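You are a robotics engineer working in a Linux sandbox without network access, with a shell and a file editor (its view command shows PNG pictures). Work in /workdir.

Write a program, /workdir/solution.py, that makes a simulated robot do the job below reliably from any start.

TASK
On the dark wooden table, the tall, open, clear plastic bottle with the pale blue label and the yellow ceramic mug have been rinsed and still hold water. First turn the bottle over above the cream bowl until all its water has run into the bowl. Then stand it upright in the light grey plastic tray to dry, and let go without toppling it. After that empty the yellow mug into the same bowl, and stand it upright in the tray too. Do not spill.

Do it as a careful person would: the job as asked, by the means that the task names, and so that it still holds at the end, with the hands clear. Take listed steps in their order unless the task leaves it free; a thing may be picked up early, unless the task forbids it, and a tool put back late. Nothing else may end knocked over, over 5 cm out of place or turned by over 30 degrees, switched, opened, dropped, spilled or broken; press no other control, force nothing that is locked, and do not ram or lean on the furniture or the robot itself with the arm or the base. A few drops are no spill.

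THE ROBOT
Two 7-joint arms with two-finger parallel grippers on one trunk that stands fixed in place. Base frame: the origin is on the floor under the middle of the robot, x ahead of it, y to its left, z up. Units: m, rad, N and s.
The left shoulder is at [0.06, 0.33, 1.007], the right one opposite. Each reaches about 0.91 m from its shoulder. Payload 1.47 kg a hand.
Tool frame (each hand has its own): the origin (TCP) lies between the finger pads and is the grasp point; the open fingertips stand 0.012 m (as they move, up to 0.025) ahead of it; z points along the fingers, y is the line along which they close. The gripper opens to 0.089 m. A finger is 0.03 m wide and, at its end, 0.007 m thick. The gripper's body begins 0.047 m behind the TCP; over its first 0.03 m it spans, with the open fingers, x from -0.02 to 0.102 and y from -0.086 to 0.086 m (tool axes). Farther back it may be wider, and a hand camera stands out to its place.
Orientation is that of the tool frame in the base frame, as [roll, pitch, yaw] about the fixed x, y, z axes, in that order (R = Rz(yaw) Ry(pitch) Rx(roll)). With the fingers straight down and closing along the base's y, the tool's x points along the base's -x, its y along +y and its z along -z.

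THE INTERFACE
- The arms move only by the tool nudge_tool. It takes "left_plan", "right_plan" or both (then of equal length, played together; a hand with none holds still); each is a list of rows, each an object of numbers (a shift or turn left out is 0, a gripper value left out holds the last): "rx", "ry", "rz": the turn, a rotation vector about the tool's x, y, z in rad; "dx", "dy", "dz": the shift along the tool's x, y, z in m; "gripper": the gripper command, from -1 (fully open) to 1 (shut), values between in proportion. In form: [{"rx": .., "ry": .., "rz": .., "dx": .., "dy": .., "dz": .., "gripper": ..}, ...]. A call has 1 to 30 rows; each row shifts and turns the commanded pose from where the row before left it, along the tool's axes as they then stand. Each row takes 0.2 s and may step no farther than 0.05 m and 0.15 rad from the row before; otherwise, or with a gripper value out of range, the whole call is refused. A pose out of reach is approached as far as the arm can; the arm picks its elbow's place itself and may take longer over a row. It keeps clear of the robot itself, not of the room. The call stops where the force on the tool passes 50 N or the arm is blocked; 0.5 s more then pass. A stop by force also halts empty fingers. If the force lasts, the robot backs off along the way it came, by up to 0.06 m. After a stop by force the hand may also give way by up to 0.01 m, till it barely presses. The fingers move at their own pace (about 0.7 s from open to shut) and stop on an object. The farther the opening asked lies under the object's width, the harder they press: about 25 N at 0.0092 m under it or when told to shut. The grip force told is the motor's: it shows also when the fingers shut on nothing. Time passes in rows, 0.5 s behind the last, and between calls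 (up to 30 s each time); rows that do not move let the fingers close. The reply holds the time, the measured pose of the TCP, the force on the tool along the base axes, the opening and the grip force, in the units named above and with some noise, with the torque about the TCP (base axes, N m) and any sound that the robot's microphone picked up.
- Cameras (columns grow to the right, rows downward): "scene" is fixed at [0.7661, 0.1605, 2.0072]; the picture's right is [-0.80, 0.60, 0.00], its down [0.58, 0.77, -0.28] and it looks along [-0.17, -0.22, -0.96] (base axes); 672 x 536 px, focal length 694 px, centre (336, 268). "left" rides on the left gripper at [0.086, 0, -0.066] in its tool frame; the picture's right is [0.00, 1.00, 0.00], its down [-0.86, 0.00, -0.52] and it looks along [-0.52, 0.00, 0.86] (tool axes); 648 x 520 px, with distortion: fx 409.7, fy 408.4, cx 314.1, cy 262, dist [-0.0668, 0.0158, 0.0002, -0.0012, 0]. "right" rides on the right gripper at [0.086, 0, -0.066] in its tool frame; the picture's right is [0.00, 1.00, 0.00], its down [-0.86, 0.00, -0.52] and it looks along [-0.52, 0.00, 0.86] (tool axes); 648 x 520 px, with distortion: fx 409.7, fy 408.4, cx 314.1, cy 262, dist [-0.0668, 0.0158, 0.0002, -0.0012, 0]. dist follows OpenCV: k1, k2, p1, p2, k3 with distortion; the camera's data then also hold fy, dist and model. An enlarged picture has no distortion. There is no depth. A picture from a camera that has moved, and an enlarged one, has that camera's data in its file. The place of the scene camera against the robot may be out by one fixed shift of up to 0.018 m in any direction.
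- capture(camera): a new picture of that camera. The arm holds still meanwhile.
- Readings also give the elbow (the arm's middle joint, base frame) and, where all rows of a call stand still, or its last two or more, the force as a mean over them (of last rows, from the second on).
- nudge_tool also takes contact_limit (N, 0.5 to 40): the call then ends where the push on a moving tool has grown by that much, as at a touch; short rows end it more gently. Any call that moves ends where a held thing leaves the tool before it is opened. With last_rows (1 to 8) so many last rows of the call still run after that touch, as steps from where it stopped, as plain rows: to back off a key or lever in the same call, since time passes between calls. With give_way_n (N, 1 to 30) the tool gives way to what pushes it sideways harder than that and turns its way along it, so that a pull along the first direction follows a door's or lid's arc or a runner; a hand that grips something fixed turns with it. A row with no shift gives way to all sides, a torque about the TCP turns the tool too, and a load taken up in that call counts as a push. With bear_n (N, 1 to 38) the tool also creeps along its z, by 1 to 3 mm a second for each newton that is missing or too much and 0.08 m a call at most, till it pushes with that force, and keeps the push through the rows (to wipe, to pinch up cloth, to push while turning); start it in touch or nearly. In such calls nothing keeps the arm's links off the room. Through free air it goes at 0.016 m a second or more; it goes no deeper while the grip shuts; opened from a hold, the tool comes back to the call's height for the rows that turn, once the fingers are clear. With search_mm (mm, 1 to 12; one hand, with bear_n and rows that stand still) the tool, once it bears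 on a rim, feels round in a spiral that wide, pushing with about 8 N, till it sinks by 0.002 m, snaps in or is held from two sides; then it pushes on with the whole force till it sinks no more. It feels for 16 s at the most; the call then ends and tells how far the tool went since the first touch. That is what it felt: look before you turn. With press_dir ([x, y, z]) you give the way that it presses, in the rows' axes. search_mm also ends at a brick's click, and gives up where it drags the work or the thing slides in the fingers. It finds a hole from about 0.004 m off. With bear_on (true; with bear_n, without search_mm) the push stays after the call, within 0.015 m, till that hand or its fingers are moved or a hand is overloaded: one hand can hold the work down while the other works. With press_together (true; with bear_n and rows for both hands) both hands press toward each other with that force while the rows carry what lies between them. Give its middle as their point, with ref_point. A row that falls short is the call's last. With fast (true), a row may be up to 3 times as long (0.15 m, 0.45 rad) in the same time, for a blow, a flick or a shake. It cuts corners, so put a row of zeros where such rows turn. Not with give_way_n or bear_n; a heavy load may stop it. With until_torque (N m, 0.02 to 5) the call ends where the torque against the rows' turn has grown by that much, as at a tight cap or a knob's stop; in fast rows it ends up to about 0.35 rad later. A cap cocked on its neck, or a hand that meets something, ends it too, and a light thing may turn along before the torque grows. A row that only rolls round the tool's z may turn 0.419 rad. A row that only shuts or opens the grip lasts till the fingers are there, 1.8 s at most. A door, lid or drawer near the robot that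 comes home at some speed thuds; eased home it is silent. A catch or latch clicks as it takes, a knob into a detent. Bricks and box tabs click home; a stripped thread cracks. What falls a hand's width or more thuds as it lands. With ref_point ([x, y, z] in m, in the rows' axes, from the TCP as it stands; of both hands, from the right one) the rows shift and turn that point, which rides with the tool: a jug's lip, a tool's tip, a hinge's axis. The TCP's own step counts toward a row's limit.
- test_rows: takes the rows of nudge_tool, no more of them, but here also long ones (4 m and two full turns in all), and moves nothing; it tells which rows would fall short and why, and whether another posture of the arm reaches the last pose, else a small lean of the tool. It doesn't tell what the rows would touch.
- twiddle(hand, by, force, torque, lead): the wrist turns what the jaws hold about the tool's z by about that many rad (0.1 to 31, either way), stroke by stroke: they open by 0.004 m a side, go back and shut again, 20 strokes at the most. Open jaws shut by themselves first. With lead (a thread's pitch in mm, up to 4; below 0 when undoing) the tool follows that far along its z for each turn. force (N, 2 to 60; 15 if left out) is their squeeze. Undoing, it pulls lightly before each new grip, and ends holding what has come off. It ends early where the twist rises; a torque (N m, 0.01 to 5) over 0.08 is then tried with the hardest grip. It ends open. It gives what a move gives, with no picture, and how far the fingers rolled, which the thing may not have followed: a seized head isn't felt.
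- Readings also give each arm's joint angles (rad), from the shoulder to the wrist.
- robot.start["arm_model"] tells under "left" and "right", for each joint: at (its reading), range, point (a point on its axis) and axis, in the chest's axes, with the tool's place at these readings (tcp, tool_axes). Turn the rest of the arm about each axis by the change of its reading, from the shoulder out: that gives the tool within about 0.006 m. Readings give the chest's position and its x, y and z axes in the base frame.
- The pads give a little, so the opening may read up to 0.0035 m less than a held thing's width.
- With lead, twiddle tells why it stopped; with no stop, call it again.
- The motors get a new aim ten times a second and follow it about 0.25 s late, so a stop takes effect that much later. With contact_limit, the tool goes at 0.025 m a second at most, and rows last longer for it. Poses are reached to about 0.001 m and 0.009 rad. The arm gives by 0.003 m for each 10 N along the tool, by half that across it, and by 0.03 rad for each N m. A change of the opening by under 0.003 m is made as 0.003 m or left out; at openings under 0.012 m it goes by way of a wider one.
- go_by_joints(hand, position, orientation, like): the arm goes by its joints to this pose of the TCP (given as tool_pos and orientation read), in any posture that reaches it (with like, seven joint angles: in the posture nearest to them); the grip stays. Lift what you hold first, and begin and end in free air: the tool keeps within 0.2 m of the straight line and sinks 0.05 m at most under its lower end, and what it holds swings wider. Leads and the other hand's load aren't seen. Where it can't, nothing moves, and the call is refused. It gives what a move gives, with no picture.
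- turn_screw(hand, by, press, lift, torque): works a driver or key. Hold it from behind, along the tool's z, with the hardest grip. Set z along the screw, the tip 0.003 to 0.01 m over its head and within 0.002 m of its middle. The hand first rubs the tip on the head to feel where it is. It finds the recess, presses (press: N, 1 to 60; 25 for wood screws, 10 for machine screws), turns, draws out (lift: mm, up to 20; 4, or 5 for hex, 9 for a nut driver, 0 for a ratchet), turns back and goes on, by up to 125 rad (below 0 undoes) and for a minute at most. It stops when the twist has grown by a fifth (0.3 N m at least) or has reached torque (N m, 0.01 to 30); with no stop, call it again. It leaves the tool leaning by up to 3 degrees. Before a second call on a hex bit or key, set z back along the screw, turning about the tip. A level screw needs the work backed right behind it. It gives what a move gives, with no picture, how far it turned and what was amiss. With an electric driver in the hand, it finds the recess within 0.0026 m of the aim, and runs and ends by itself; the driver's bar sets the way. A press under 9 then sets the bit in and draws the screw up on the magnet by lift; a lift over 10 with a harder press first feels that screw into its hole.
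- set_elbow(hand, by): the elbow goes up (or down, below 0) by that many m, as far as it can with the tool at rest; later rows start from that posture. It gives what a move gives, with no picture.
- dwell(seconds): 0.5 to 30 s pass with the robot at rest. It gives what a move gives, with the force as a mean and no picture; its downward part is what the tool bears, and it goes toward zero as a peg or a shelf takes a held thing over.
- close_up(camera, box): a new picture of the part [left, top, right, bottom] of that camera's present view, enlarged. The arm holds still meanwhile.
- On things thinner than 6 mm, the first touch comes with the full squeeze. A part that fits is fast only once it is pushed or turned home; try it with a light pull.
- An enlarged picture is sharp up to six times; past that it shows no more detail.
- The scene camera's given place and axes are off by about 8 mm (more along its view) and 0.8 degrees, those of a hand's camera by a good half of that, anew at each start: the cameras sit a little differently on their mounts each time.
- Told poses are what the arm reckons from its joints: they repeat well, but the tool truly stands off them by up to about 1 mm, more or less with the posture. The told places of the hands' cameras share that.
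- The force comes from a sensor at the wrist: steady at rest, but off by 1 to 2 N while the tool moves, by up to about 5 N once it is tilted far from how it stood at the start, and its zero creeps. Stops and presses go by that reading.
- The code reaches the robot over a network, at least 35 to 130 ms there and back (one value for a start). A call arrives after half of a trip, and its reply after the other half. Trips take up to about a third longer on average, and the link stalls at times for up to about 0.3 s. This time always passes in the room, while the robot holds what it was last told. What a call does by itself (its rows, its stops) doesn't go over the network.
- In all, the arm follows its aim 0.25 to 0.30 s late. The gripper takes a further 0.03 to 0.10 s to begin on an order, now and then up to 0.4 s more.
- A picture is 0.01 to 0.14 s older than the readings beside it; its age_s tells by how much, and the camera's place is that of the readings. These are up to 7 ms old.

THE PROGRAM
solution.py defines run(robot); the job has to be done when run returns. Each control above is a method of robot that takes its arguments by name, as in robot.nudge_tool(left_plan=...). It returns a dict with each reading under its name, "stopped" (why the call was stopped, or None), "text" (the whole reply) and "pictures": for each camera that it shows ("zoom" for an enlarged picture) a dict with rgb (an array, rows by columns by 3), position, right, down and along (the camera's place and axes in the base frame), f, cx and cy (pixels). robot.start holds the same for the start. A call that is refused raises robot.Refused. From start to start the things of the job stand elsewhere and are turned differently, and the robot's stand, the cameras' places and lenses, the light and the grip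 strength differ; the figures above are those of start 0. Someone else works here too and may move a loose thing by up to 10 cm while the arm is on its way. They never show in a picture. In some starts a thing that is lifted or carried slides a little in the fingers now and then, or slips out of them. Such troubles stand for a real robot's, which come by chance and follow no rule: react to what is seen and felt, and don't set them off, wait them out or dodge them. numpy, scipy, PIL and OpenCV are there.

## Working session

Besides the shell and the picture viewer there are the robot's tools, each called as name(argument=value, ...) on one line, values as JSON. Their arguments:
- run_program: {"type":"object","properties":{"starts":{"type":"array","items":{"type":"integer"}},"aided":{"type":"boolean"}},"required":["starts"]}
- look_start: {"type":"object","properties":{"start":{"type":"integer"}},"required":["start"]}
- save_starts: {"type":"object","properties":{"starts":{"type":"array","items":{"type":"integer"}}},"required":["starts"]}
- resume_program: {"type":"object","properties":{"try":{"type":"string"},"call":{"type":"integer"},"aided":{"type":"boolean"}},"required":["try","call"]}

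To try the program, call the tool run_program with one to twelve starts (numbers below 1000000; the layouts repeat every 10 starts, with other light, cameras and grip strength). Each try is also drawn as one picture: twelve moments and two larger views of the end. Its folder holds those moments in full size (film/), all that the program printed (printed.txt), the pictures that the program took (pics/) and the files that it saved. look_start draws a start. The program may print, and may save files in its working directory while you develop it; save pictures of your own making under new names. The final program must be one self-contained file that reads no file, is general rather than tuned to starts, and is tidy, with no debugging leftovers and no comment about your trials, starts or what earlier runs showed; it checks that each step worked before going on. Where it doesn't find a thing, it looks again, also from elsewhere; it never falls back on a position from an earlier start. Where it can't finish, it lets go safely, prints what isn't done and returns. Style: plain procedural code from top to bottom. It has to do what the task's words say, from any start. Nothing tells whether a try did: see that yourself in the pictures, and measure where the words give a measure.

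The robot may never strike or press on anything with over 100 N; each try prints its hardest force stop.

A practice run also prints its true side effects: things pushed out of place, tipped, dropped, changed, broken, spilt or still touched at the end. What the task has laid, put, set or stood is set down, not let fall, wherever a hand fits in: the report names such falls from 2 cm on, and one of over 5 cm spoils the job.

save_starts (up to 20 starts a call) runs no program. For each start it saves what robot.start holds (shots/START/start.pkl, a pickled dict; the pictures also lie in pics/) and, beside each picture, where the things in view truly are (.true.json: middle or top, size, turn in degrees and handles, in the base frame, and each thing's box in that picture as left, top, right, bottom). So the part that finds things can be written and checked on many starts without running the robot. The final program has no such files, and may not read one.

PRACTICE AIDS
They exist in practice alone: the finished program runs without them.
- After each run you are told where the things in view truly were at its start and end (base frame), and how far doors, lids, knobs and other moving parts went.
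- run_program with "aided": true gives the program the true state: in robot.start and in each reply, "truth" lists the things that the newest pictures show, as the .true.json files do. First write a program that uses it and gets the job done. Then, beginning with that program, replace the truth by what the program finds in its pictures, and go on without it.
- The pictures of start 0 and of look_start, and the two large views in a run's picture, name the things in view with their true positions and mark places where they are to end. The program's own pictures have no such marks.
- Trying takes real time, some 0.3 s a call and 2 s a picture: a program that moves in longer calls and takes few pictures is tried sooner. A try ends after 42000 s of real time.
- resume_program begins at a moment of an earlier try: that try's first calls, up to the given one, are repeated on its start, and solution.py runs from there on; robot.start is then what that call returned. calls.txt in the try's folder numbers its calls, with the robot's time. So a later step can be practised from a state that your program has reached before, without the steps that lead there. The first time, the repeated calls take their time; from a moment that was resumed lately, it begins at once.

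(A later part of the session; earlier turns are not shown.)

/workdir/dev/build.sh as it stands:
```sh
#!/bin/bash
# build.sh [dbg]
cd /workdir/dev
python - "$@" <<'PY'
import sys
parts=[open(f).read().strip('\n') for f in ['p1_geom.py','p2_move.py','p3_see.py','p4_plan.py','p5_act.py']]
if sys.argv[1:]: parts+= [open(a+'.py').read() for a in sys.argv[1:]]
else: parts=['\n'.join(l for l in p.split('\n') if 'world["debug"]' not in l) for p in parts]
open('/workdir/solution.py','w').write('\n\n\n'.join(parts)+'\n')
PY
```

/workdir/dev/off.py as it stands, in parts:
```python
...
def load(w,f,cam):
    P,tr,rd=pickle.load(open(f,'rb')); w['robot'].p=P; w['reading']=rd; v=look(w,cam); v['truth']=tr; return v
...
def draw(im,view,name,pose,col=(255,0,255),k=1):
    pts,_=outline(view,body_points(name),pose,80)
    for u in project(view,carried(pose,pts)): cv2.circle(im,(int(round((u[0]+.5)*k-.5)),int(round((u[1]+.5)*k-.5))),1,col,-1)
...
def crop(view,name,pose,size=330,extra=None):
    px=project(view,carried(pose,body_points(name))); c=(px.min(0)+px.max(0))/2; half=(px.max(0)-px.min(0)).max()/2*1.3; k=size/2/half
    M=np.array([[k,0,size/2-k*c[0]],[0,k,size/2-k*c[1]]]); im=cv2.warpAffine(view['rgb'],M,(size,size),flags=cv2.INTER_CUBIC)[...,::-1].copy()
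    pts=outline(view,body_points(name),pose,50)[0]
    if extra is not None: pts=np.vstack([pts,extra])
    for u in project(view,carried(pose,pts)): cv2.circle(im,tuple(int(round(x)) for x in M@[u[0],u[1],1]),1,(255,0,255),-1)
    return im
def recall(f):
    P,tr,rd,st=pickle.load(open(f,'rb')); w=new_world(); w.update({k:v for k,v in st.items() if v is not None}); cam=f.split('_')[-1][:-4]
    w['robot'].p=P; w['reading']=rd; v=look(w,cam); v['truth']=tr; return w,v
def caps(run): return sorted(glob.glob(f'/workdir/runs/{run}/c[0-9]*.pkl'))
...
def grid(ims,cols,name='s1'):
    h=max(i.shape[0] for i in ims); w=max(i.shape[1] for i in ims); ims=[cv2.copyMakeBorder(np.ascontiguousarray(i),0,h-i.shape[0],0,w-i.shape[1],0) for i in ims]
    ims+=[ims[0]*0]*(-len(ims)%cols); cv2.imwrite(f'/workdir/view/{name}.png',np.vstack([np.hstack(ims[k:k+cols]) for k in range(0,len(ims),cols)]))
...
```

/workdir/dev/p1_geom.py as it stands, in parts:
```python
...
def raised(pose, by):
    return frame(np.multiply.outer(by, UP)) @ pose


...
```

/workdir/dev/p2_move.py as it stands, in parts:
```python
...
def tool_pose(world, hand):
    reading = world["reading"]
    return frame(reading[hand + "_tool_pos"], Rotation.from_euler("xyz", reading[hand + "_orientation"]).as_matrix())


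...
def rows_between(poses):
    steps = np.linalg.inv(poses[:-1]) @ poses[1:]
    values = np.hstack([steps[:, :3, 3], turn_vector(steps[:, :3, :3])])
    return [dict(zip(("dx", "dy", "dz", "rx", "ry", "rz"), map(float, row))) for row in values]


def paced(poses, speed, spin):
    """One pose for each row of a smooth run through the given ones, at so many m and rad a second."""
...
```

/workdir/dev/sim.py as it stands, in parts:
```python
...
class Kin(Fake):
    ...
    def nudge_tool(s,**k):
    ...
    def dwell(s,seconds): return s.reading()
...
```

```bash
cd /workdir/runs/018_start9; grep -n "" log.txt | sed -n '1,400p' | grep -v sight | cut -c1-230 | awk 'NR>=95 && NR<=150'; sed -n 118,130p calls.txt | cut -c1-300
```

```text
131:      q 23:[ 1.1 -1.1 -0.4  2.1 -0.7  1.1  0.2]
132:107 t173 r 18 [ 0.418 -0.289  1.36 ] q[ 1.2 -1.1 -0.4  2.1 -0.7  1.1  0.3] F[-0.7, -0.8, -0.1] op 0.0887 0.0  
133:  ** set_down done, call 108
134:  ** stand_in_tray done, call 108
136:  == bottle [0.597 0.264 0.954] yaw 8 err [3.195 1.576] call 110 0.1s
137:  ~~ water bottle True {'bottle': np.float64(0.015500000000000009)}
139:  == mug [ 0.618 -0.169  0.95 ] yaw -90 err [-2.169  0.164] call 112 0.1s
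140:  ## grasp ['right', 'mug'] n6 tot 0.9 room 0.030 arm 0.104 spare 0.82 step 0.20 {}  0.5s
141:      q 9:[ 0.8  0.2  0.2  1.4 -1.3  1.7  1.6] 19:[ 0.7  0.2  0.1  1.9 -1.3  1.5  2.2] 27:[ 0.6  0.1  0.1  1.8 -1.3  1.4  1.9]
142:114 t179 r 15 [ 0.548 -0.099  1.309] q[ 0.8  0.2  0.1  1.4 -1.3  1.7  1.6] F[-1.1, -0.1, 0.6] op 0.0887 0.2  
144:116 t182 r 8 [ 0.547 -0.1    1.152] q[ 0.8  0.1  0.1  1.8 -1.3  1.6  1.9] F[-1.0, 0.0, 0.7] op 0.0887 0.1  
146:118 t184 r 6 [ 0.548 -0.1    1.047] q[ 0.8  0.2  0.1  1.9 -1.3  1.5  2.2] F[-1.1, -0.2, 0.7] op 0.0887 0.1  
148:120 t186 r 4 [ 0.576 -0.125  1.035] q[ 0.7  0.2  0.1  1.9 -1.3  1.4  2.2] F[-1.0, 0.0, 0.7] op 0.0887 0.1  
150:122 t188 r 7 [ 0.617 -0.165  1.017] q[ 0.6  0.3  0.   1.9 -1.4  1.3  2.2] F[-0.9, -0.2, 0.6] op 0.0887 0.0  
151:123 t189 r 3 [ 0.616 -0.165  1.017] q[ 0.6  0.3  0.   1.9 -1.4  1.3  2.2] F[-1.3, 0.0, 0.6] op 0.0784 27.6  
152:  ~hold mug sag -5 pitch -0
153:125 t191 r 10 [ 0.617 -0.164  1.116] q[ 0.6  0.2  0.1  1.8 -1.3  1.4  2. ] F[-1.0, 0.2, 0.4] op 0.0236 3.2 stopped in row 8 (right hand): the held thing left the tool; the commanded pose is now the measured one  inhand [-222.5
154:  !! move ['right'] the mug slipped out of the fingers
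155:  !! pick_up ['right', 'mug'] the mug slipped out of the fingers
156:127 t194 r 3 [ 0.617 -0.164  1.116] q[ 0.6  0.2  0.1  1.8 -1.3  1.4  2. ] F[-1.0, 0.0, 0.4] op 0.0887 0.0  
157:129 t197 r 10 [ 0.548 -0.097  1.146] q[ 0.7  0.1  0.2  1.8 -1.3  1.6  1.9] F[-1.1, -0.1, 0.4] op 0.0887 0.0  
158:130 t200 r 8 [ 0.549 -0.097  1.31 ] q[ 0.8  0.2  0.2  1.4 -1.3  1.7  1.6] F[-1.1, -0.1, 0.5] op 0.0887 0.0  
159:  ## home ['right'] n3 tot 0.5 room 0.030 arm 0.150 spare 0.83 step 0.06 {}  0.3s
160:      q 23:[ 1.1 -1.1 -0.4  2.1 -0.7  1.1  0.2]
161:132 t203 r 13 [ 0.42 -0.29  1.36] q[ 1.2 -1.1 -0.4  2.1 -0.7  1.1  0.2] F[-1.0, -0.8, -0.2] op 0.0887 0.0  
177:141 t209 l 8 [0.42 0.33 1.4 ] q[ 0.8 -0.6 -0.1  1.7 -0.9  1.6  0.6] F[0.8, 0.0, -0.2] op 0.0887 0.0  
179:143 t211 l 8 [0.421 0.33  1.359] q[ 1.  -1.1 -0.4  2.1 -0.9  1.1  0.5] F[0.1, 0.2, 0.0] op 0.0887 0.1  
180:144 t213 r 8 [ 0.42  -0.29   1.401] q[ 1.6 -1.  -0.6  1.5 -0.4  1.5  0. ] F[-0.7, -0.6, 0.0] op 0.0887 0.0  
182:146 t216 r 8 [ 0.42  -0.289  1.36 ] q[ 1.2 -1.1 -0.4  2.1 -0.8  1.1  0.3] F[-0.9, -1.1, -0.2] op 0.0887 0.1  
183:147 t218 l 8 [0.419 0.329 1.4  ] q[ 1.4 -1.  -0.5  1.6 -0.5  1.4  0.2] F[0.0, 0.1, -0.3] op 0.0887 0.0  
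185:149 t221 l 8 [0.42  0.331 1.361] q[ 1.  -1.1 -0.4  2.1 -0.9  1.2  0.5] F[0.2, 0.2, -0.5] op 0.0887 0.0  
186:150 t223 r 8 [ 0.42  -0.291  1.4  ] q[ 1.  -0.7 -0.2  1.8 -0.9  1.4  0.4] F[-1.0, -1.2, 0.0] op 0.0887 0.1  
188:152 t226 r 8 [ 0.42 -0.29  1.36] q[ 1.2 -1.1 -0.4  2.1 -0.8  1.1  0.3] F[-0.8, -0.9, -0.3] op 0.0887 0.1  
189:  !! locate ['mug'] the mug is not seen standing on the table
205:160 t230 l 8 [0.42  0.33  1.399] q[ 0.8 -0.6 -0.1  1.7 -0.9  1.6  0.6] F[0.3, -0.1, -0.3] op 0.0887 0.0  
207:162 t232 l 8 [0.42 0.33 1.36] q[ 1.  -1.1 -0.4  2.1 -0.9  1.1  0.5] F[0.0, 0.1, -0.3] op 0.0887 0.0  
208:163 t235 r 8 [ 0.42  -0.289  1.4  ] q[ 1.6 -1.  -0.6  1.5 -0.4  1.5  0. ] F[-0.6, -0.6, -0.2] op 0.0887 0.1  
210:165 t237 r 8 [ 0.42 -0.29  1.36] q[ 1.2 -1.1 -0.4  2.1 -0.7  1.1  0.3] F[-0.9, -1.0, -0.3] op 0.0887 0.1  
211:166 t239 l 8 [0.42 0.33 1.4 ] q[ 1.4 -1.  -0.5  1.6 -0.5  1.4  0.2] F[-0.1, 0.1, -0.4] op 0.0887 0.1  
213:168 t242 l 8 [0.42  0.331 1.359] q[ 1.  -1.1 -0.4  2.1 -0.9  1.1  0.5] F[-0.1, 0.2, -0.3] op 0.0887 0.1  
214:169 t244 r 8 [ 0.42 -0.29  1.4 ] q[ 0.9 -0.7 -0.2  1.8 -0.8  1.4  0.4] F[-1.0, -0.9, -0.1] op 0.0887 0.1  
216:171 t247 r 8 [ 0.42 -0.29  1.36] q[ 1.2 -1.1 -0.4  2.1 -0.7  1.1  0.3] F[-0.7, -1.1, -0.2] op 0.0887 0.0  
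217:  !! locate ['mug'] the mug is not seen standing on the table
233:179 t251 l 8 [0.42  0.33  1.399] q[ 0.8 -0.6 -0.1  1.7 -0.9  1.5  0.6] F[0.3, -0.1, -0.6] op 0.0887 0.1  
235:181 t254 l 8 [0.42  0.33  1.361] q[ 1.  -1.1 -0.4  2.1 -0.9  1.1  0.5] F[0.3, 0.2, 0.1] op 0.0887 0.0  
236:182 t256 r 8 [ 0.42  -0.289  1.4  ] q[ 1.6 -1.  -0.6  1.5 -0.4  1.5  0. ] F[-1.0, -0.6, 0.0] op 0.0887 0.0  
238:184 t258 r 8 [ 0.42  -0.29   1.361] q[ 1.2 -1.1 -0.4  2.1 -0.7  1.1  0.3] F[-1.0, -0.9, -0.5] op 0.0887 0.1  
239:185 t261 l 8 [0.42 0.33 1.4 ] q[ 1.4 -1.  -0.5  1.6 -0.5  1.4  0.2] F[0.2, 0.2, -0.5] op 0.0887 0.1  
241:187 t263 l 8 [0.419 0.33  1.36 ] q[ 1.  -1.1 -0.4  2.1 -0.9  1.1  0.5] F[0.5, 0.3, -0.2] op 0.0887 0.1  
242:188 t265 r 8 [ 0.42  -0.29   1.399] q[ 0.9 -0.7 -0.2  1.8 -0.8  1.4  0.4] F[-1.0, -0.9, -0.3] op 0.0887 0.1  
244:190 t268 r 8 [ 0.42 -0.29  1.36] q[ 1.2 -1.1 -0.4  2.1 -0.7  1.1  0.3] F[-1.0, -0.9, -0.3] op 0.0887 0.0  
245:  !! locate ['mug'] the mug is not seen standing on the table
246:  ## home ['left'] n3 tot 0.4 room 0.030 arm 0.162 spare 0.96 step 0.00 {}  0.3s
247:      q 23:[ 1.  -1.1 -0.4  2.1 -0.9  1.1  0.5]
248:192 t270 l 3 [0.42 0.33 1.36] q[ 1.  -1.1 -0.4  2.1 -0.9  1.1  0.5] F[0.3, -0.3, -0.4] op 0.0887 0.0  
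249:  ## home ['right'] n3 tot 0.4 room 0.030 arm 0.148 spare 0.91 step 0.00 {}  0.3s
118 183.8 s nudge_tool
119 183.9 s capture
120 185.5 s nudge_tool
121 185.6 s capture
122 187.8 s nudge_tool
123 189.2 s nudge_tool
124 189.3 s capture
125 191.4 s nudge_tool
126 192.6 s dwell
127 194.4 s nudge_tool
128 194.8 s test_rows
129 197.4 s nudge_tool
130 199.7 s nudge_tool
```

```bash
cd /workdir/runs/014_start1; grep -v sight log.txt | cut -c1-230 | grep -n -B12 -A14 "slipped" | head -70
```

```text
105-      q 23:[ 1.2 -1.1 -0.4  2.1 -0.8  1.1  0.3]
106-126 t162 r 12 [ 0.42  -0.289  1.359] q[ 1.3 -1.2 -0.4  2.  -0.8  1.1  0.3] F[-0.4, 0.8, 0.1] op 0.0888 0.2  
107-  == mug [ 0.566 -0.17   0.95 ] yaw -86 err [-4.196 -0.162] call 128 0.1s
108-  ## grasp ['right', 'mug'] n10 tot 0.8 room 0.030 arm 0.108 spare 0.83 step 0.15 {}  0.5s
109-      q 9:[ 0.8 -0.1  0.2  1.7 -1.2  1.6  1.6] 19:[ 0.8 -0.   0.2  2.2 -1.3  1.4  2.2] 27:[ 0.6 -0.1  0.1  2.1 -1.4  1.3  1.9]
110-130 t167 r 14 [ 0.487 -0.109  1.311] q[ 0.8 -0.1  0.2  1.7 -1.2  1.6  1.6] F[-1.5, 2.8, 3.7] op 0.0888 0.1  
111-132 t169 r 8 [ 0.487 -0.109  1.152] q[ 0.7 -0.1  0.2  2.1 -1.3  1.5  1.9] F[-1.6, 2.7, 4.0] op 0.0888 0.1  
112-134 t172 r 6 [ 0.487 -0.11   1.047] q[ 0.7 -0.   0.2  2.2 -1.3  1.4  2.2] F[-2.0, 2.9, 4.1] op 0.0888 0.0  
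113-136 t173 r 4 [ 0.518 -0.131  1.034] q[ 0.7  0.   0.2  2.2 -1.4  1.4  2.2] F[-1.8, 2.9, 3.8] op 0.0888 0.0  
114-138 t175 r 7 [ 0.564 -0.166  1.018] q[ 0.6  0.1  0.1  2.2 -1.5  1.2  2.2] F[-1.8, 2.7, 3.8] op 0.0888 0.1  
115-139 t177 r 3 [ 0.564 -0.166  1.018] q[ 0.6  0.1  0.1  2.2 -1.5  1.2  2.2] F[-2.1, 2.1, 4.7] op 0.0772 28.4  
116-141 t179 r 10 [ 0.564 -0.166  1.097] q[ 0.6 -0.   0.1  2.1 -1.4  1.2  2. ] F[-1.3, 3.0, 3.8] op 0.0036 2.9 stopped in row 7 (right hand): the held thing left the tool; the commanded pose is now the measured one  inhand [-73.49   -
117:  !! move ['right'] the mug slipped out of the fingers
118:  !! pick_up ['right', 'mug'] the mug slipped out of the fingers
119-143 t182 r 3 [ 0.564 -0.166  1.097] q[ 0.6 -0.   0.1  2.1 -1.4  1.2  2. ] F[-1.6, 2.9, 3.7] op 0.0888 0.0  
120-145 t185 r 10 [ 0.488 -0.108  1.126] q[ 0.7 -0.1  0.3  2.1 -1.3  1.5  2. ] F[-1.9, 2.6, 3.9] op 0.0888 0.1  
121-146 t187 r 9 [ 0.488 -0.109  1.31 ] q[ 0.7 -0.1  0.3  1.7 -1.2  1.6  1.6] F[-1.8, 2.9, 3.6] op 0.0888 0.0  
122-  ## home ['right'] n3 tot 0.5 room 0.030 arm 0.148 spare 0.90 step 0.06 {}  0.3s
123-      q 23:[ 1.2 -1.1 -0.4  2.1 -0.7  1.1  0.3]
124-148 t191 r 12 [ 0.42  -0.289  1.36 ] q[ 1.2 -1.1 -0.4  2.1 -0.8  1.1  0.3] F[-0.2, 0.6, 0.1] op 0.0888 0.2  
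125-  == mug [ 0.567 -0.169  0.95 ] yaw -89 err [-7.432 -1.128] call 151 0.1s
126-  ## grasp ['right', 'mug'] n7 tot 0.9 room 0.030 arm 0.108 spare 0.83 step 0.18 {}  0.5s
127-      q 9:[ 0.7  0.1  0.3  1.5 -1.3  1.8  1.6] 19:[ 0.7  0.1  0.3  2.  -1.2  1.6  2.2] 27:[ 0.6  0.   0.2  2.  -1.3  1.4  1.9]
128-153 t196 r 15 [ 0.496 -0.099  1.311] q[ 0.8  0.1  0.3  1.5 -1.3  1.8  1.6] F[-1.8, 2.7, 4.6] op 0.0888 0.0  
129-155 t199 r 8 [ 0.498 -0.099  1.151] q[ 0.7  0.   0.3  1.9 -1.2  1.7  2. ] F[-1.7, 3.0, 4.2] op 0.0888 0.1  
130-157 t201 r 6 [ 0.496 -0.098  1.047] q[ 0.7  0.1  0.3  2.  -1.2  1.6  2.2] F[-1.7, 2.6, 4.3] op 0.0888 0.2  
131-159 t202 r 4 [ 0.528 -0.123  1.035] q[ 0.7  0.2  0.2  2.  -1.3  1.5  2.2] F[-1.9, 3.0, 4.0] op 0.0888 0.1  
132-161 t204 r 7 [ 0.57  -0.165  1.017] q[ 0.6  0.2  0.2  2.1 -1.4  1.4  2.2] F[-1.9, 2.9, 4.1] op 0.0888 0.1  
```

```bash
cd /workdir/runs/017_start60; grep -v sight log.txt | cut -c1-230 | grep -n "inhand\|!!\|hold" | head -70
```

```text
30: 37 t59 l 10 [0.727 0.215 1.169] q[ 0.4  0.2 -0.   1.8 -1.7  0.9  2. ] F[0.1, -0.2, -1.4] op 0.0575 22.8   inhand [-1.205  0.037 -1.997] tilt 0 vs 0
32:  ~hold bottle sag 5 pitch 1
34:  !! plan_pour ['left', 'bottle'] the left arm has no clear way
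35:  !! pour ['left', 'bottle'] the left arm has no clear way
36: 41 t62 l 3 [0.727 0.215 1.171] q[ 0.4  0.2 -0.   1.8 -1.7  0.9  2. ] F[-0.2, -0.2, -1.4] op 0.0575 22.4   inhand [-1.904  0.32  -1.939] tilt 1 vs 0
41: 44 t66 l 11 [ 0.6   -0.     1.169] q[ 0.6  0.1  0.2  1.9 -1.8  1.   2. ] F[0.0, -0.1, -1.3] op 0.0575 22.7   inhand [-0.892  0.42  -1.895] tilt 0 vs 0
42: 45 t68 l 7 [ 0.6   -0.001  1.09 ] q[ 0.6  0.1  0.2  2.  -1.9  1.   2.2] F[-0.1, -0.1, -1.3] op 0.0575 22.2   inhand [-1.099  0.228 -1.945] tilt 0 vs 0
43: 46 t73 l 20 [ 0.6  -0.    1.06] q[ 0.6  0.2  0.2  2.1 -1.9  1.   2.3] F[-0.1, -0.1, -1.3] op 0.0575 23.1   inhand [-1.906  0.313 -1.977] tilt 0 vs 0
62: 68 t105 r 10 [0.599 0.    1.171] q[ 0.5  0.   0.2  2.  -1.9  0.8  2.1] F[0.8, -0.3, -1.2] op 0.0585 27.3   inhand [ 0.11   0.298 -1.918] tilt 0 vs 0
64:  ~hold bottle sag 2 pitch -1
68: 73 t108 r 7 [ 0.7   -0.098  1.168] q[ 0.4  0.2  0.1  1.8 -1.8  0.9  2. ] F[1.2, -0.4, -1.4] op 0.0585 27.4   inhand [-0.261  0.144 -1.616] tilt 0 vs 0
69: 75 t111 r 6 [ 0.77  -0.168  1.165] q[ 0.4  0.4  0.   1.5 -1.7  1.   1.9] F[1.3, -0.5, -1.5] op 0.0585 26.8   inhand [-0.628  0.386 -1.234] tilt 0 vs 0
70:  ~hold bottle sag 2 pitch -0
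71: 80 t115 r 14 [ 0.746 -0.074  1.083] q[ 0.2  0.4  0.3  1.5 -0.8  0.6  2. ] F[0.3, -0.5, -1.1] op 0.0585 27.6   inhand [-0.468  0.069 -0.805] tilt 64 vs 64
72: 82 t120 r 20 [ 0.744 -0.069  1.054] q[-0.1  0.4  0.5  1.6 -0.4  0.3  1.9] F[0.1, 0.2, -0.8] op 0.0585 27.2   inhand [-0.007  0.009 -1.712] tilt 92 vs 92
73: 83 t125 r 19 [ 0.75  -0.089  1.091] q[-0.5  0.6  1.   1.6  0.1  0.3  1.6] F[0.1, 0.1, -0.2] op 0.0585 26.4   inhand [-0.329  0.375 -0.817] tilt 119 vs 119
74: 84 t128 r 13 [ 0.765 -0.148  1.135] q[-0.8  1.   1.4  1.6  0.3  0.4  1.5] F[0.3, 0.7, -0.1] op 0.0585 26.2   inhand [-0.116  0.564 -1.579] tilt 155 vs 155
75: 85 t132 r 15 [ 0.765 -0.148  1.135] q[-0.8  1.   1.4  1.6  0.3  0.4  1.5] F[0.5, 0.7, 0.2] op 0.0585 27.4   inhand [-0.343  0.358 -1.66 ] tilt 155 vs 155
76: 86 t139 r 30 [ 0.771 -0.168  1.167] q[ 0.5  0.4 -0.   1.5 -1.7  1.   1.9] F[0.9, -0.3, -0.6] op 0.0581 25.6   inhand [-0.096  0.384 -2.046] tilt 0 vs 0
80: 89 t142 r 10 [0.659 0.04  1.171] q[ 0.7  0.3  0.1  1.6 -1.8  1.   1.9] F[0.9, -0.6, -0.6] op 0.0581 25.3   inhand [-0.085  0.095 -1.889] tilt 0 vs 0
81: 91 t145 r 8 [0.575 0.194 1.174] q[ 0.8  0.4  0.2  1.5 -1.8  0.9  1.9] F[1.2, -0.2, -0.5] op 0.0581 25.5   inhand [-0.636 -0.22  -2.265] tilt 0 vs 0
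82:  ~hold bottle sag 2 pitch -1
84: 95 t148 r 8 [0.574 0.194 1.093] q[ 0.8  0.5  0.2  1.6 -1.9  1.   2.1] F[0.9, 0.0, -0.5] op 0.0581 25.3   inhand [-0.685 -0.149 -1.762] tilt 0 vs 0
85: 96 t153 r 20 [0.575 0.194 1.064] q[ 0.8  0.5  0.2  1.6 -1.9  1.   2.2] F[0.9, -0.3, -0.9] op 0.0581 25.5   inhand [-0.288 -0.055 -1.816] tilt 0 vs 0
106:121 t187 r 10 [ 0.566 -0.165  1.138] q[ 0.6  0.   0.1  2.  -1.3  1.4  1.9] F[1.3, -0.6, -4.3] op 0.0785 28.1   inhand [-22.747   0.48    7.422] tilt 0 vs 0
108:  ~hold mug sag 20 pitch 0
109:  !! pour ['right', 'mug'] the mug slid in the fingers
110:123 t189 r 4 [ 0.565 -0.165  1.157] q[ 0.6  0.   0.1  1.9 -1.3  1.4  1.9] F[0.9, -0.6, -4.2] op 0.0785 27.9   inhand [-3.976 -0.693  2.074] tilt 0 vs 0
111:  ~hold mug sag 0 pitch -0
115:128 t193 r 6 [ 0.67  -0.217  1.154] q[ 0.4  0.  -0.   1.9 -1.5  0.8  1.8] F[1.1, -0.1, -3.9] op 0.0785 27.5   inhand [-4.042  0.137  2.142] tilt 0 vs 0
116:130 t195 r 5 [ 0.747 -0.253  1.153] q[ 0.3  0.2 -0.1  1.8 -1.6  0.4  1.8] F[0.8, -0.1, -3.9] op 0.0779 27.0   inhand [-8.639  0.888  3.2  ] tilt 2 vs 0
117:  ~hold mug sag 3 pitch 0
118:133 t199 r 10 [ 0.748 -0.251  1.125] q[ 0.4  0.3 -0.2  1.7 -1.3  0.7  0.9] F[1.1, -0.4, -4.4] op 0.0779 26.5   inhand [-7.721  0.608  3.271] tilt 42 vs 42
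119:135 t202 r 7 [ 0.75  -0.249  1.109] q[ 0.4  0.3 -0.2  1.7 -1.3  0.8  0.8] F[0.7, -0.6, -4.0] op 0.0779 27.1   inhand [-8.1    0.764  2.954] tilt 49 vs 49
120:140 t204 r 7 [ 0.751 -0.246  1.095] q[ 0.5  0.3 -0.2  1.6 -1.3  0.9  0.7] F[1.1, -0.2, -4.1] op 0.0779 26.9   inhand [-8.014  1.305  3.642] tilt 57 vs 57
121:145 t207 r 7 [ 0.752 -0.242  1.085] q[ 0.5  0.4 -0.2  1.6 -1.4  0.9  0.7] F[1.1, -0.2, -4.3] op 0.0779 26.8   inhand [-8.434  0.035  2.947] tilt 63 vs 63
122:150 t210 r 7 [ 0.755 -0.238  1.081] q[ 0.5  0.4 -0.2  1.6 -1.4  1.   0.5] F[1.2, -0.5, -4.5] op 0.0779 26.3   inhand [-8.53   0.375  3.279] tilt 70 vs 71
123:155 t213 r 7 [ 0.757 -0.235  1.084] q[ 0.5  0.5 -0.2  1.5 -1.4  1.   0.4] F[1.1, -0.5, -4.6] op 0.0779 27.1   inhand [-8.33   0.958  3.746] tilt 77 vs 78
124:160 t215 r 7 [ 0.759 -0.232  1.085] q[ 0.5  0.5 -0.2  1.5 -1.4  1.1  0.3] F[1.3, -0.5, -4.3] op 0.0779 26.4   inhand [-7.678  0.867  3.125] tilt 84 vs 85
125:165 t218 r 7 [ 0.761 -0.227  1.088] q[ 0.5  0.5 -0.2  1.4 -1.4  1.2  0.2] F[1.4, -0.3, -4.2] op 0.0779 26.3   inhand [-8.132  1.024  2.907] tilt 91 vs 92
126:170 t221 r 7 [ 0.764 -0.222  1.089] q[ 0.6  0.6 -0.2  1.4 -1.4  1.2  0.1] F[1.3, -0.4, -3.9] op 0.0779 26.0   inhand [-8.869  0.854  2.92 ] tilt 99 vs 99
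127:175 t224 r 9 [ 0.771 -0.211  1.089] q[ 0.6  0.7 -0.2  1.3 -1.5  1.3 -0.2] F[1.5, -0.6, -4.2] op 0.0779 26.2   inhand [-5.523 -0.443  5.753] tilt 117 vs 120
128:180 t228 r 15 [ 0.771 -0.212  1.089] q[ 0.6  0.7 -0.2  1.3 -1.5  1.3 -0.2] F[1.3, -0.5, -4.1] op 0.0779 27.5   inhand [-5.383 -0.292  5.729] tilt 117 vs 120
129:181 t231 r 9 [ 0.759 -0.231  1.085] q[ 0.5  0.5 -0.2  1.5 -1.4  1.1  0.3] F[1.4, -0.2, -3.5] op 0.0779 26.5   inhand [-5.792 -0.254  5.805] tilt 83 vs 85
130:186 t234 r 10 [ 0.749 -0.25   1.125] q[ 0.4  0.3 -0.2  1.7 -1.3  0.7  0.9] F[1.1, -0.3, -3.8] op 0.0779 26.4   inhand [-5.599 -0.199  4.766] tilt 40 vs 43
131:191 t238 r 10 [ 0.746 -0.254  1.152] q[ 0.4  0.2 -0.2  1.8 -1.6  0.3  1.8] F[1.1, -0.3, -3.0] op 0.0779 26.5   inhand [-6.87  -0.267  7.585] tilt 8 vs 0
135:198 t242 r 12 [ 0.594 -0.017  1.157] q[ 0.6 -0.   0.1  2.  -1.6  0.7  1.8] F[1.1, -0.5, -3.0] op 0.0779 26.9   inhand [-7.121 -0.547  7.456] tilt 8 vs 0
136:200 t245 r 9 [0.482 0.16  1.16 ] q[ 0.8  0.1  0.3  1.8 -1.5  0.9  1.8] F[0.8, -0.2, -3.3] op 0.0779 26.3   inhand [-11.736   0.21    6.816] tilt 7 vs 0
137:  ~hold mug sag 7 pitch -0
139:204 t248 r 7 [0.481 0.159 1.08 ] q[ 0.8  0.2  0.3  1.9 -1.6  0.9  2. ] F[1.1, 0.0, -3.1] op 0.0779 26.7   inhand [-11.176  -0.093   6.872] tilt 7 vs 0
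141:  !! set_down ['right', 'mug'] the mug touched sooner than it should
142:  !! stand_in_tray ['right', 'mug'] the mug touched sooner than it should
143:207 t256 r 10 [0.481 0.159 1.174] q[ 0.8  0.1  0.3  1.8 -1.5  0.9  1.7] F[1.0, -0.2, -3.2] op 0.0779 26.6   inhand [ 4.855 -0.427  1.325] tilt 7 vs 0
146:210 t258 r 3 [0.48  0.159 1.176] q[ 0.8  0.1  0.3  1.8 -1.5  0.9  1.7] F[1.2, -0.3, -2.9] op 0.0779 26.6   inhand [ 5.047 -0.336  0.955] tilt 7 vs 0
147:212 t260 r 3 [0.481 0.16  1.178] q[ 0.8  0.1  0.3  1.8 -1.5  0.9  1.7] F[0.9, -0.3, -2.9] op 0.0779 26.5   inhand [ 4.951 -0.336  0.985] tilt 7 vs 0
148:  ~hold mug sag -11 pitch 0
149:  !! stand_in_tray ['right', 'mug'] the mug slid in the fingers
150:215 t262 r 3 [0.481 0.16  1.163] q[ 0.8  0.1  0.3  1.8 -1.5  0.9  1.8] F[0.5, 0.0, -2.8] op 0.0779 26.6   inhand [-4.846 -0.251  4.829] tilt 6 vs 0
153:218 t264 r 3 [0.481 0.16  1.165] q[ 0.8  0.1  0.3  1.8 -1.5  0.9  1.8] F[0.5, -0.2, -2.8] op 0.0779 26.5   inhand [-5.157  0.014  4.783] tilt 6 vs 0
154:220 t265 r 3 [0.482 0.159 1.168] q[ 0.8  0.1  0.3  1.8 -1.5  0.9  1.8] F[0.9, -0.1, -3.3] op 0.0779 27.0   inhand [-4.857  0.104  3.892] tilt 7 vs 0
155:  ~hold mug sag -0 pitch -0
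157:223 t268 r 8 [0.481 0.159 1.087] q[ 0.8  0.2  0.3  1.9 -1.6  0.9  2. ] F[0.8, -0.3, -3.1] op 0.0779 26.7   inhand [-4.53  -0.245  4.189] tilt 7 vs 1
158:224 t273 r 20 [0.48  0.159 1.058] q[ 0.8  0.2  0.3  1.9 -1.7  0.9  2.1] F[0.7, -0.3, -2.2] op 0.0779 27.2   inhand [-5.603  0.07   3.798] tilt 7 vs 0
```

```bash
cd /workdir/runs/018_start9; grep -n "^125 " log.txt; grep -n "^141 " ../014_start1/log.txt; python - <<'E'
import pickle,numpy as np
for f in ['c124_right.pkl','c134_scene.pkl']:
    p,t,r,w=pickle.load(open(f,'rb'))
    for x in t or []:
        if 'mug' in x['name'] or 'table' in x['name']: print(f,x)
from PIL import Image
a=[Image.fromarray(pickle.load(open(f,'rb'))[0]['rgb']) for f in ['c124_right.pkl','c134_scene.pkl']]
s=Image.new('RGB',(1320,540)); s.paste(a[0],(0,0)); s.paste(a[1],(648,0)); s.save('/workdir/view/s1.png')
E
```

```text
153:125 t191 r 10 [ 0.617 -0.164  1.116] q[ 0.6  0.2  0.1  1.8 -1.3  1.4  2. ] F[-1.0, 0.2, 0.4] op 0.0236 3.2 stopped in row 8 (right hand): the held thing left the tool; the commanded pose is now the measured one  inhand [-222.534   43.807  -72.012] tilt 107 vs 0
172:141 t179 r 10 [ 0.564 -0.166  1.097] q[ 0.6 -0.   0.1  2.1 -1.4  1.2  2. ] F[-1.3, 3.0, 3.8] op 0.0036 2.9 stopped in row 7 (right hand): the held thing left the tool; the commanded pose is now the measured one  inhand [-73.49   -6.424  29.946] tilt 0 vs 0
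c124_right.pkl {'name': 'yellow mug', 'centre': [0.62, -0.188, 0.998], 'size': [0.117, 0.078, 0.095], 'yaw': -90.0, 'tilt': 0, 'foot_top_z': [0.95, 1.045], 'handles': [[0.62, -0.24, 1.004]]}
c134_scene.pkl {'name': 'yellow mug', 'centre': [0.26, -0.457, 0.048], 'size': [0.117, 0.078, 0.095], 'yaw': 79.0, 'tilt': 180, 'foot_top_z': [0.0, 0.095], 'handles': [[0.27, -0.407, 0.041]]}
```

View /workdir/view/s1.png

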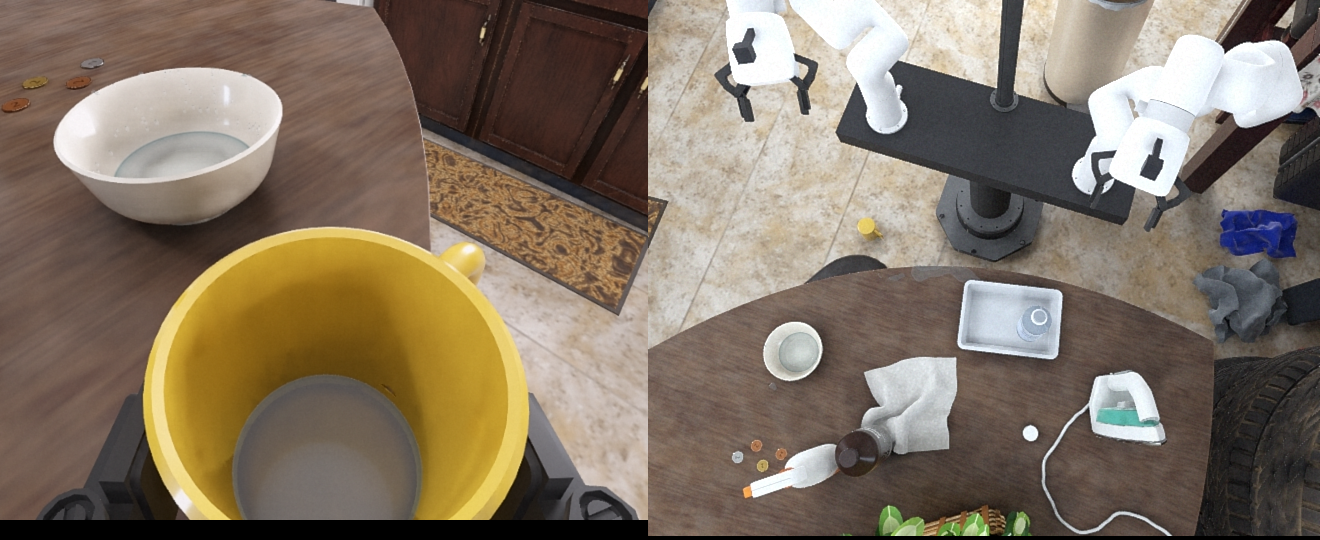

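```bash
cd /workdir/dev
cat > e5.py <<'E'
def run(robot):
    world={"robot":robot,"reading":robot.start,"held":{}}
    r=robot.dwell(seconds=0.5) if "right_tool_pos" not in robot.start else robot.start
    world["reading"]=r
    T=tool_pose(world,"right")
    def show(r):
        t=[x for x in r.get("truth") or [] if "mug" in x["name"]]
        print(r["time"],r["right_tool_pos"],r["right_opening"],r["right_gripper_force"],r["stopped"],[(x["centre"],x["tilt"]) for x in t])
    poses=paced(np.stack([T,raised(T,0.12)]),SPEED,0.5)
    for part in np.array_split(poses,int(np.ceil(len(poses)/30))):
        r=robot.nudge_tool(right_plan=rows_between(np.concatenate([tool_pose(world,"right")[None],part]))); world["reading"]=r; show(r)
        if r["stopped"]: break
    show(robot.dwell(seconds=1.0))
E
(cat p1_geom.py p2_move.py; echo "SPEED=0.08"; cat e5.py) > ../solution.py
```

```text
(no output)
```

resume_program(try="018_start9", call=124, aided=true)

```text
start 9: the program ran to its end; ended at 193 s after 2 calls; force stops 0; side effects: tea mug tipped; spilled 36 ml or g; tea mug was dropped, not set down; something was spilt; picture: runs/019_start9/film.png
truly, at the start (base frame, m): rubbing alcohol bottle middle [0.782, 0.212, 1.059], turned 72.0 degrees; prep bowl middle [0.808, -0.234, 0.978], turned 122.0 degrees; takeout tray middle [0.589, 0.212, 0.967], turned -79.0 degrees; yellow mug middle [0.62, -0.189, 0.998], turned -90.0 degrees
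truly, at the end (base frame, m): rubbing alcohol bottle middle [0.594, 0.262, 1.063], turned 87.0 degrees; prep bowl middle [0.808, -0.234, 0.978], turned 122.0 degrees; takeout tray middle [0.589, 0.212, 0.967], turned -79.0 degrees; white rag middle [0.845, 0.049, 0.959], its own corners [[0.71, 0.117, 0.951], [0.807, -0.077, 0.951], [0.977, -0.002, 0.95], [0.907, 0.164, 0.951]], 74% lying open; peroxide bottle cap middle [0.952, -0.001, 1.17], turned -90.0 degrees; peroxide bottle middle [0.951, -0.001, 1.063], turned -90.0 degrees; spray starch bottle middle [1.02, -0.1, 1.085], turned 125.0 degrees; iron heat dial middle [0.7, 0.496, 1.063], turned to 0.0 degrees (shut 0.0, open 270.0); coin middle [1.03, -0.19, 0.951], turned -90.0 degrees
truly, parts that move: iron heat dial turns from 0 (shut) to 270 (open) degrees: 0 at the start, 0 to 0 on the way, 0 at the end
191.4 [0.6167, -0.1643, 1.1158] 0.0109 1.4 stopped in row 8 (right hand): the held thing left the tool; the commanded pose is now the measured one [([0.446, -0.236, 0.736], 127)]
193.0 [0.6166, -0.1643, 1.1158] 0.0 20.8 None [([0.53, -0.567, 0.032], 88)]
```

```bash
cd /workdir/dev; (cat p1_geom.py p2_move.py; echo "SPEED=0.03"; cat e5.py) > ../solution.py; ls ../runs/019_start9/film
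```

```text
00_0s.png
01_15s.png
02_31s.png
03_50s.png
04_61s.png
05_81s.png
06_94s.png
07_114s.png
08_132s.png
09_150s.png
10_179s.png
11_193s.png
```

resume_program(try="018_start9", call=124, aided=true)

```text
start 9: the program ran to its end; ended at 194 s after 2 calls; force stops 0; side effects: none; picture: runs/020_start9/film.png
truly, at the start (base frame, m): rubbing alcohol bottle middle [0.782, 0.212, 1.059], turned 72.0 degrees; prep bowl middle [0.808, -0.234, 0.978], turned 122.0 degrees; takeout tray middle [0.589, 0.212, 0.967], turned -79.0 degrees; yellow mug middle [0.62, -0.189, 0.998], turned -90.0 degrees
truly, at the end (base frame, m): rubbing alcohol bottle middle [0.594, 0.262, 1.063], turned 87.0 degrees; prep bowl middle [0.808, -0.234, 0.978], turned 122.0 degrees; takeout tray middle [0.589, 0.212, 0.967], turned -79.0 degrees; yellow mug middle [0.612, -0.184, 0.998], turned -105.0 degrees; white rag middle [0.845, 0.049, 0.959], its own corners [[0.71, 0.117, 0.951], [0.807, -0.077, 0.951], [0.977, -0.002, 0.95], [0.907, 0.164, 0.951]], 74% lying open; peroxide bottle middle [0.951, -0.001, 1.063], turned -90.0 degrees; peroxide bottle cap middle [0.952, -0.001, 1.17], turned -90.0 degrees; spray starch bottle middle [1.02, -0.1, 1.085], turned 125.0 degrees; coin middle [1.03, -0.19, 0.951], turned -90.0 degrees; coin middle [1.03, -0.25, 0.951], turned -10.0 degrees; iron heat dial middle [0.7, 0.496, 1.063], turned to 0.0 degrees (shut 0.0, open 270.0)
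truly, parts that move: iron heat dial turns from 0 (shut) to 270 (open) degrees: 0 at the start, 0 to 0 on the way, 0 at the end
192.2 [0.6168, -0.165, 1.0791] 0.0037 3.4 stopped in row 12 (right hand): the held thing left the tool; the commanded pose is now the measured one [([0.612, -0.184, 0.998], 0)]
193.8 [0.6166, -0.1652, 1.079] 0.0 23.0 None [([0.612, -0.184, 0.998], 0)]
```

```bash
cd /workdir/dev; ./build.sh; cat t38.py; cat off.py | head -60; grep -v sight ../runs/018_start8/log.txt | grep "hold\|FAULT\|inhand" | cut -c1-30,100-220 | head -30
```

```text
# spread of the in-hand reading against the one at the grasp, on runs without slides
from off import *
import collections
R=collections.defaultdict(list)
for run in sorted(glob.glob('/workdir/runs/01[23]_start*')):
    last=None
    for f in caps(run.split('/')[-1]):
        if 'scene' in f: continue
        P,tr,rd,st=pickle.load(open(f,'rb')); cam=f.split('_')[-1][:-4]
        if cam not in st['held']: continue
        n=st['held'][cam]; w,v=recall(f); r=look_at_hold(w,cam); fresh=last is None or not np.allclose(last,w['hold']); last=w['hold']
        if r is None: R[n,'none',fresh].append((0,0))
        if fresh: ref=r[0] if r else 0.0
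        elif r: R[n,'ok',False].append(((r[0]-ref)*1000,np.degrees(r[1])))
np.set_printoptions(precision=1)
for n in sorted(R):
    a=np.array(R[n]); print(n,len(a),*[f'{k}{np.percentile(a[:,i],[0,2,10,50,90,98,100])}' for i,k in enumerate(['sag','pitch'])])
import pickle,time,glob,warnings,sys
for f in ['p1_geom.py','p2_move.py','p3_see.py','p4_plan.py','p5_act.py']: exec(open('/workdir/dev/'+f).read())
np.set_printoptions(precision=4,suppress=True,linewidth=190)
START=pickle.load(open('/workdir/shots/0/start.pkl','rb'))
KEY={'bottle':'rubbing alcohol bottle','mug':'yellow mug','bowl':'prep bowl','tray':'takeout tray'}
class Fake:
    Refused=KeyError
    def test_rows(self,**k): return {'text':'every row is in reach'}
    def capture(self,camera): return {'pictures':{camera:self.p}}
def new_world(): return dict(robot=Fake(),arms={h:arm_model(START,h) for h in HANDS},mount={c:np.eye(4) for c in ('left','right','scene')},wood={},things={},held={},poured=[],levels={},standing=set())
def load(w,f,cam):
    P,tr,rd=pickle.load(open(f,'rb')); w['robot'].p=P; w['reading']=rd; v=look(w,cam); v['truth']=tr; return v
def true_pose(tr,name):
    for t in tr:
        if t['name']==KEY[name]: return upright([t['centre'][0],t['centre'][1],t['foot_top_z'][0]],np.radians(t['yaw']))@frame([-0.0195*(name=='mug'),0,0])
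def draw(im,view,name,pose,col=(255,0,255),k=1):
    pts,_=outline(view,body_points(name),pose,80)
    for u in project(view,carried(pose,pts)): cv2.circle(im,(int(round((u[0]+.5)*k-.5)),int(round((u[1]+.5)*k-.5))),1,col,-1)
def survey_views(i):
    w=new_world(); V={}
    for h in HANDS:
        V[h]=[load(w,f'/workdir/runs/006_start{i}/{h}{k}.pkl',h) for k in range(3)]
        w['agree'+h]=calibrate_hand_camera(w,h,V[h])
    V['scene']=[load(w,f'/workdir/runs/006_start{i}/scene.pkl','scene')]
    return w,V

def crop(view,name,pose,size=330,extra=None):
    px=project(view,carried(pose,body_points(name))); c=(px.min(0)+px.max(0))/2; half=(px.max(0)-px.min(0)).max()/2*1.3; k=size/2/half
    M=np.array([[k,0,size/2-k*c[0]],[0,k,size/2-k*c[1]]]); im=cv2.warpAffine(view['rgb'],M,(size,size),flags=cv2.INTER_CUBIC)[...,::-1].copy()
    pts=outline(view,body_points(name),pose,50)[0]
    if extra is not None: pts=np.vstack([pts,extra])
    for u in project(view,carried(pose,pts)): cv2.circle(im,tuple(int(round(x)) for x in M@[u[0],u[1],1]),1,(255,0,255),-1)
    return im
def recall(f):
    P,tr,rd,st=pickle.load(open(f,'rb')); w=new_world(); w.update({k:v for k,v in st.items() if v is not None}); cam=f.split('_')[-1][:-4]
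    w['robot'].p=P; w['reading']=rd; v=look(w,cam); v['truth']=tr; return w,v
def caps(run): return sorted(glob.glob(f'/workdir/runs/{run}/c[0-9]*.pkl'))
def mapim(H,things):
    im=cv2.applyColorMap(np.clip(np.sqrt(H/0.35)*255,0,255).astype('u1'),cv2.COLORMAP_JET); im[H==0]=255
    for n,T in things.items():
        b=np.column_stack(cells(carried(T,body_points(n))))[:,::-1].astype('i4')
        cv2.polylines(im,[cv2.convexHull(b.copy())],True,(0,0,0))
    return im[130:460,100:560][::-1,::-1]
def grid(ims,cols,name='s1'):
    h=max(i.shape[0] for i in ims); w=max(i.shape[1] for i in ims); ims=[cv2.copyMakeBorder(np.ascontiguousarray(i),0,h-i.shape[0],0,w-i.shape[1],0) for i in ims]
    ims+=[ims[0]*0]*(-len(ims)%cols); cv2.imwrite(f'/workdir/view/{name}.png',np.vstack([np.hstack(ims[k:k+cols]) for k in range(0,len(ims),cols)]))
def resurvey(run):
    F=caps(run); w=new_world(); series=[]
    for k,h in enumerate(HANDS):
        series.append([load2(w,f) for f in F[4*k:4*k+4]]); calibrate_hand_camera(w,h,series[-1])
    return w,series,F
def load2(w,f):
    P,tr,rd,st=pickle.load(open(f,'rb')); w['robot'].p=P; w['reading']=rd; v=look(w,f.split('_')[-1][:-4]); v['truth']=tr; v['age']=P.get('age_s'); return v
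  ~hold bottle sag 3 pitch -4
 38 t61 l 3 [0.678 0.34  1.05 0   inhand [ 0.385  0.587 -0.164] tilt 0 vs 0
 39 t63 l 8 [0.677 0.34  1.0721   inhand [-21.81    0.811   2.011] tilt 0 vs 0
 40 t65 l 4 [0.677 0.339 1.0727.0   inhand [-21.749  -0.027   1.585] tilt 0 vs 0
  !! FAULT bottle regripped hi
 41 t68 l 9 [0.678 0.34  1.17127.3   inhand [-21.375   0.042   2.329] tilt 0 vs 0
  ~hold bottle sag 24 pitch -8
 43 t70 l 4 [0.678 0.34  1.191 27.1   inhand [0.103 0.51  0.142] tilt 1 vs 0
  ~hold bottle sag 4 pitch -6
 48 t75 l 11 [0.717 0.089 1.18 25.2   inhand [-5.329 -0.103 -2.   ] tilt 1 vs 0
 50 t78 l 9 [ 0.744 -0.09   1.77 25.4   inhand [-6.104  0.228 -1.457] tilt 1 vs 0
  ~hold bottle sag 9 pitch 3
 55 t82 l 14 [ 0.755 -0.011  1577 25.4   inhand [-5.875 -0.241 -2.136] tilt 64 vs 64
 57 t87 l 20 [ 0.755 -0.01   1577 25.5   inhand [-5.959  0.599 -1.696] tilt 92 vs 92
 58 t92 l 19 [ 0.753 -0.027  177 25.1   inhand [-5.574  0.228 -1.365] tilt 118 vs 118
 59 t95 l 13 [ 0.747 -0.078  1577 25.3   inhand [-4.878  0.076 -1.317] tilt 155 vs 155
 60 t99 l 15 [ 0.747 -0.078  177 25.4   inhand [-4.973  0.019 -1.422] tilt 155 vs 155
 61 t105 l 30 [ 0.744 -0.09   0577 24.9   inhand [-5.371 -0.691 -1.379] tilt 1 vs 0
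  !! FAULT pitch belief
 64 t109 l 9 [0.661 0.084 1.195.3   inhand [-6.595 -0.487 -4.65 ] tilt 1 vs 14
 66 t111 l 7 [0.599 0.212 1.1925.2   inhand [-6.747  0.367 -4.229] tilt 1 vs 14
  ~hold bottle sag 9 pitch -8
 70 t114 l 7 [0.599 0.213 1.11 25.6   inhand [-6.557  0.591 -4.496] tilt 13 vs 0
 71 t119 l 20 [0.599 0.214 1.0 25.1   inhand [-5.923 -0.47  -4.838] tilt 13 vs 0
 72 t121 l 20 [0.599 0.213 1.0 25.2 stopped in row 6 (left hand): the force on the tool changed by as much as was asked; the commanded pose now lies on
```

```bash
cd /workdir/dev; python t38.py; cat > t39.py <<'E'
from off import *
ims=[]
F=[f for f in caps('018_start8')]
sel=[f for f in F if any(k in f for k in('c037','c042','c066','c067','c068'))]
print(sel)
for f in sel:
    P,tr,rd,st=pickle.load(open(f,'rb')); cam=f.split('_')[-1][:-4]
    w,v=recall(f); im=v['rgb'][...,::-1].copy()
    if 'left' in w['held']:
        T=tool_pose(w,'left')@w['hold']
        if cam=='scene': im=crop(v,'bottle',T,440)
        else: draw(im,v,'bottle',T); im=cv2.resize(im,(548,440))
    ims.append(im)
grid(ims[:4],4)
E
python t39.py
```

```text
('bottle', 'ok', False) 72 sag[-7.3 -4.8 -0.9  0.3  3.5  4.6  5. ] pitch[-7.  -6.  -4.6 -1.5  2.1  6.4  9.4]
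('mug', 'none', False) 1 sag[0. 0. 0. 0. 0. 0. 0.] pitch[0. 0. 0. 0. 0. 0. 0.]
('mug', 'ok', False) 48 sag[-3.8 -3.  -1.   0.1  0.7  1.2  1.9] pitch[-0. -0. -0. -0.  0.  0.  0.]
['/workdir/runs/018_start8/c037_left.pkl', '/workdir/runs/018_start8/c042_left.pkl', '/workdir/runs/018_start8/c067_scene.pkl', '/workdir/runs/018_start8/c068_left.pkl']
```

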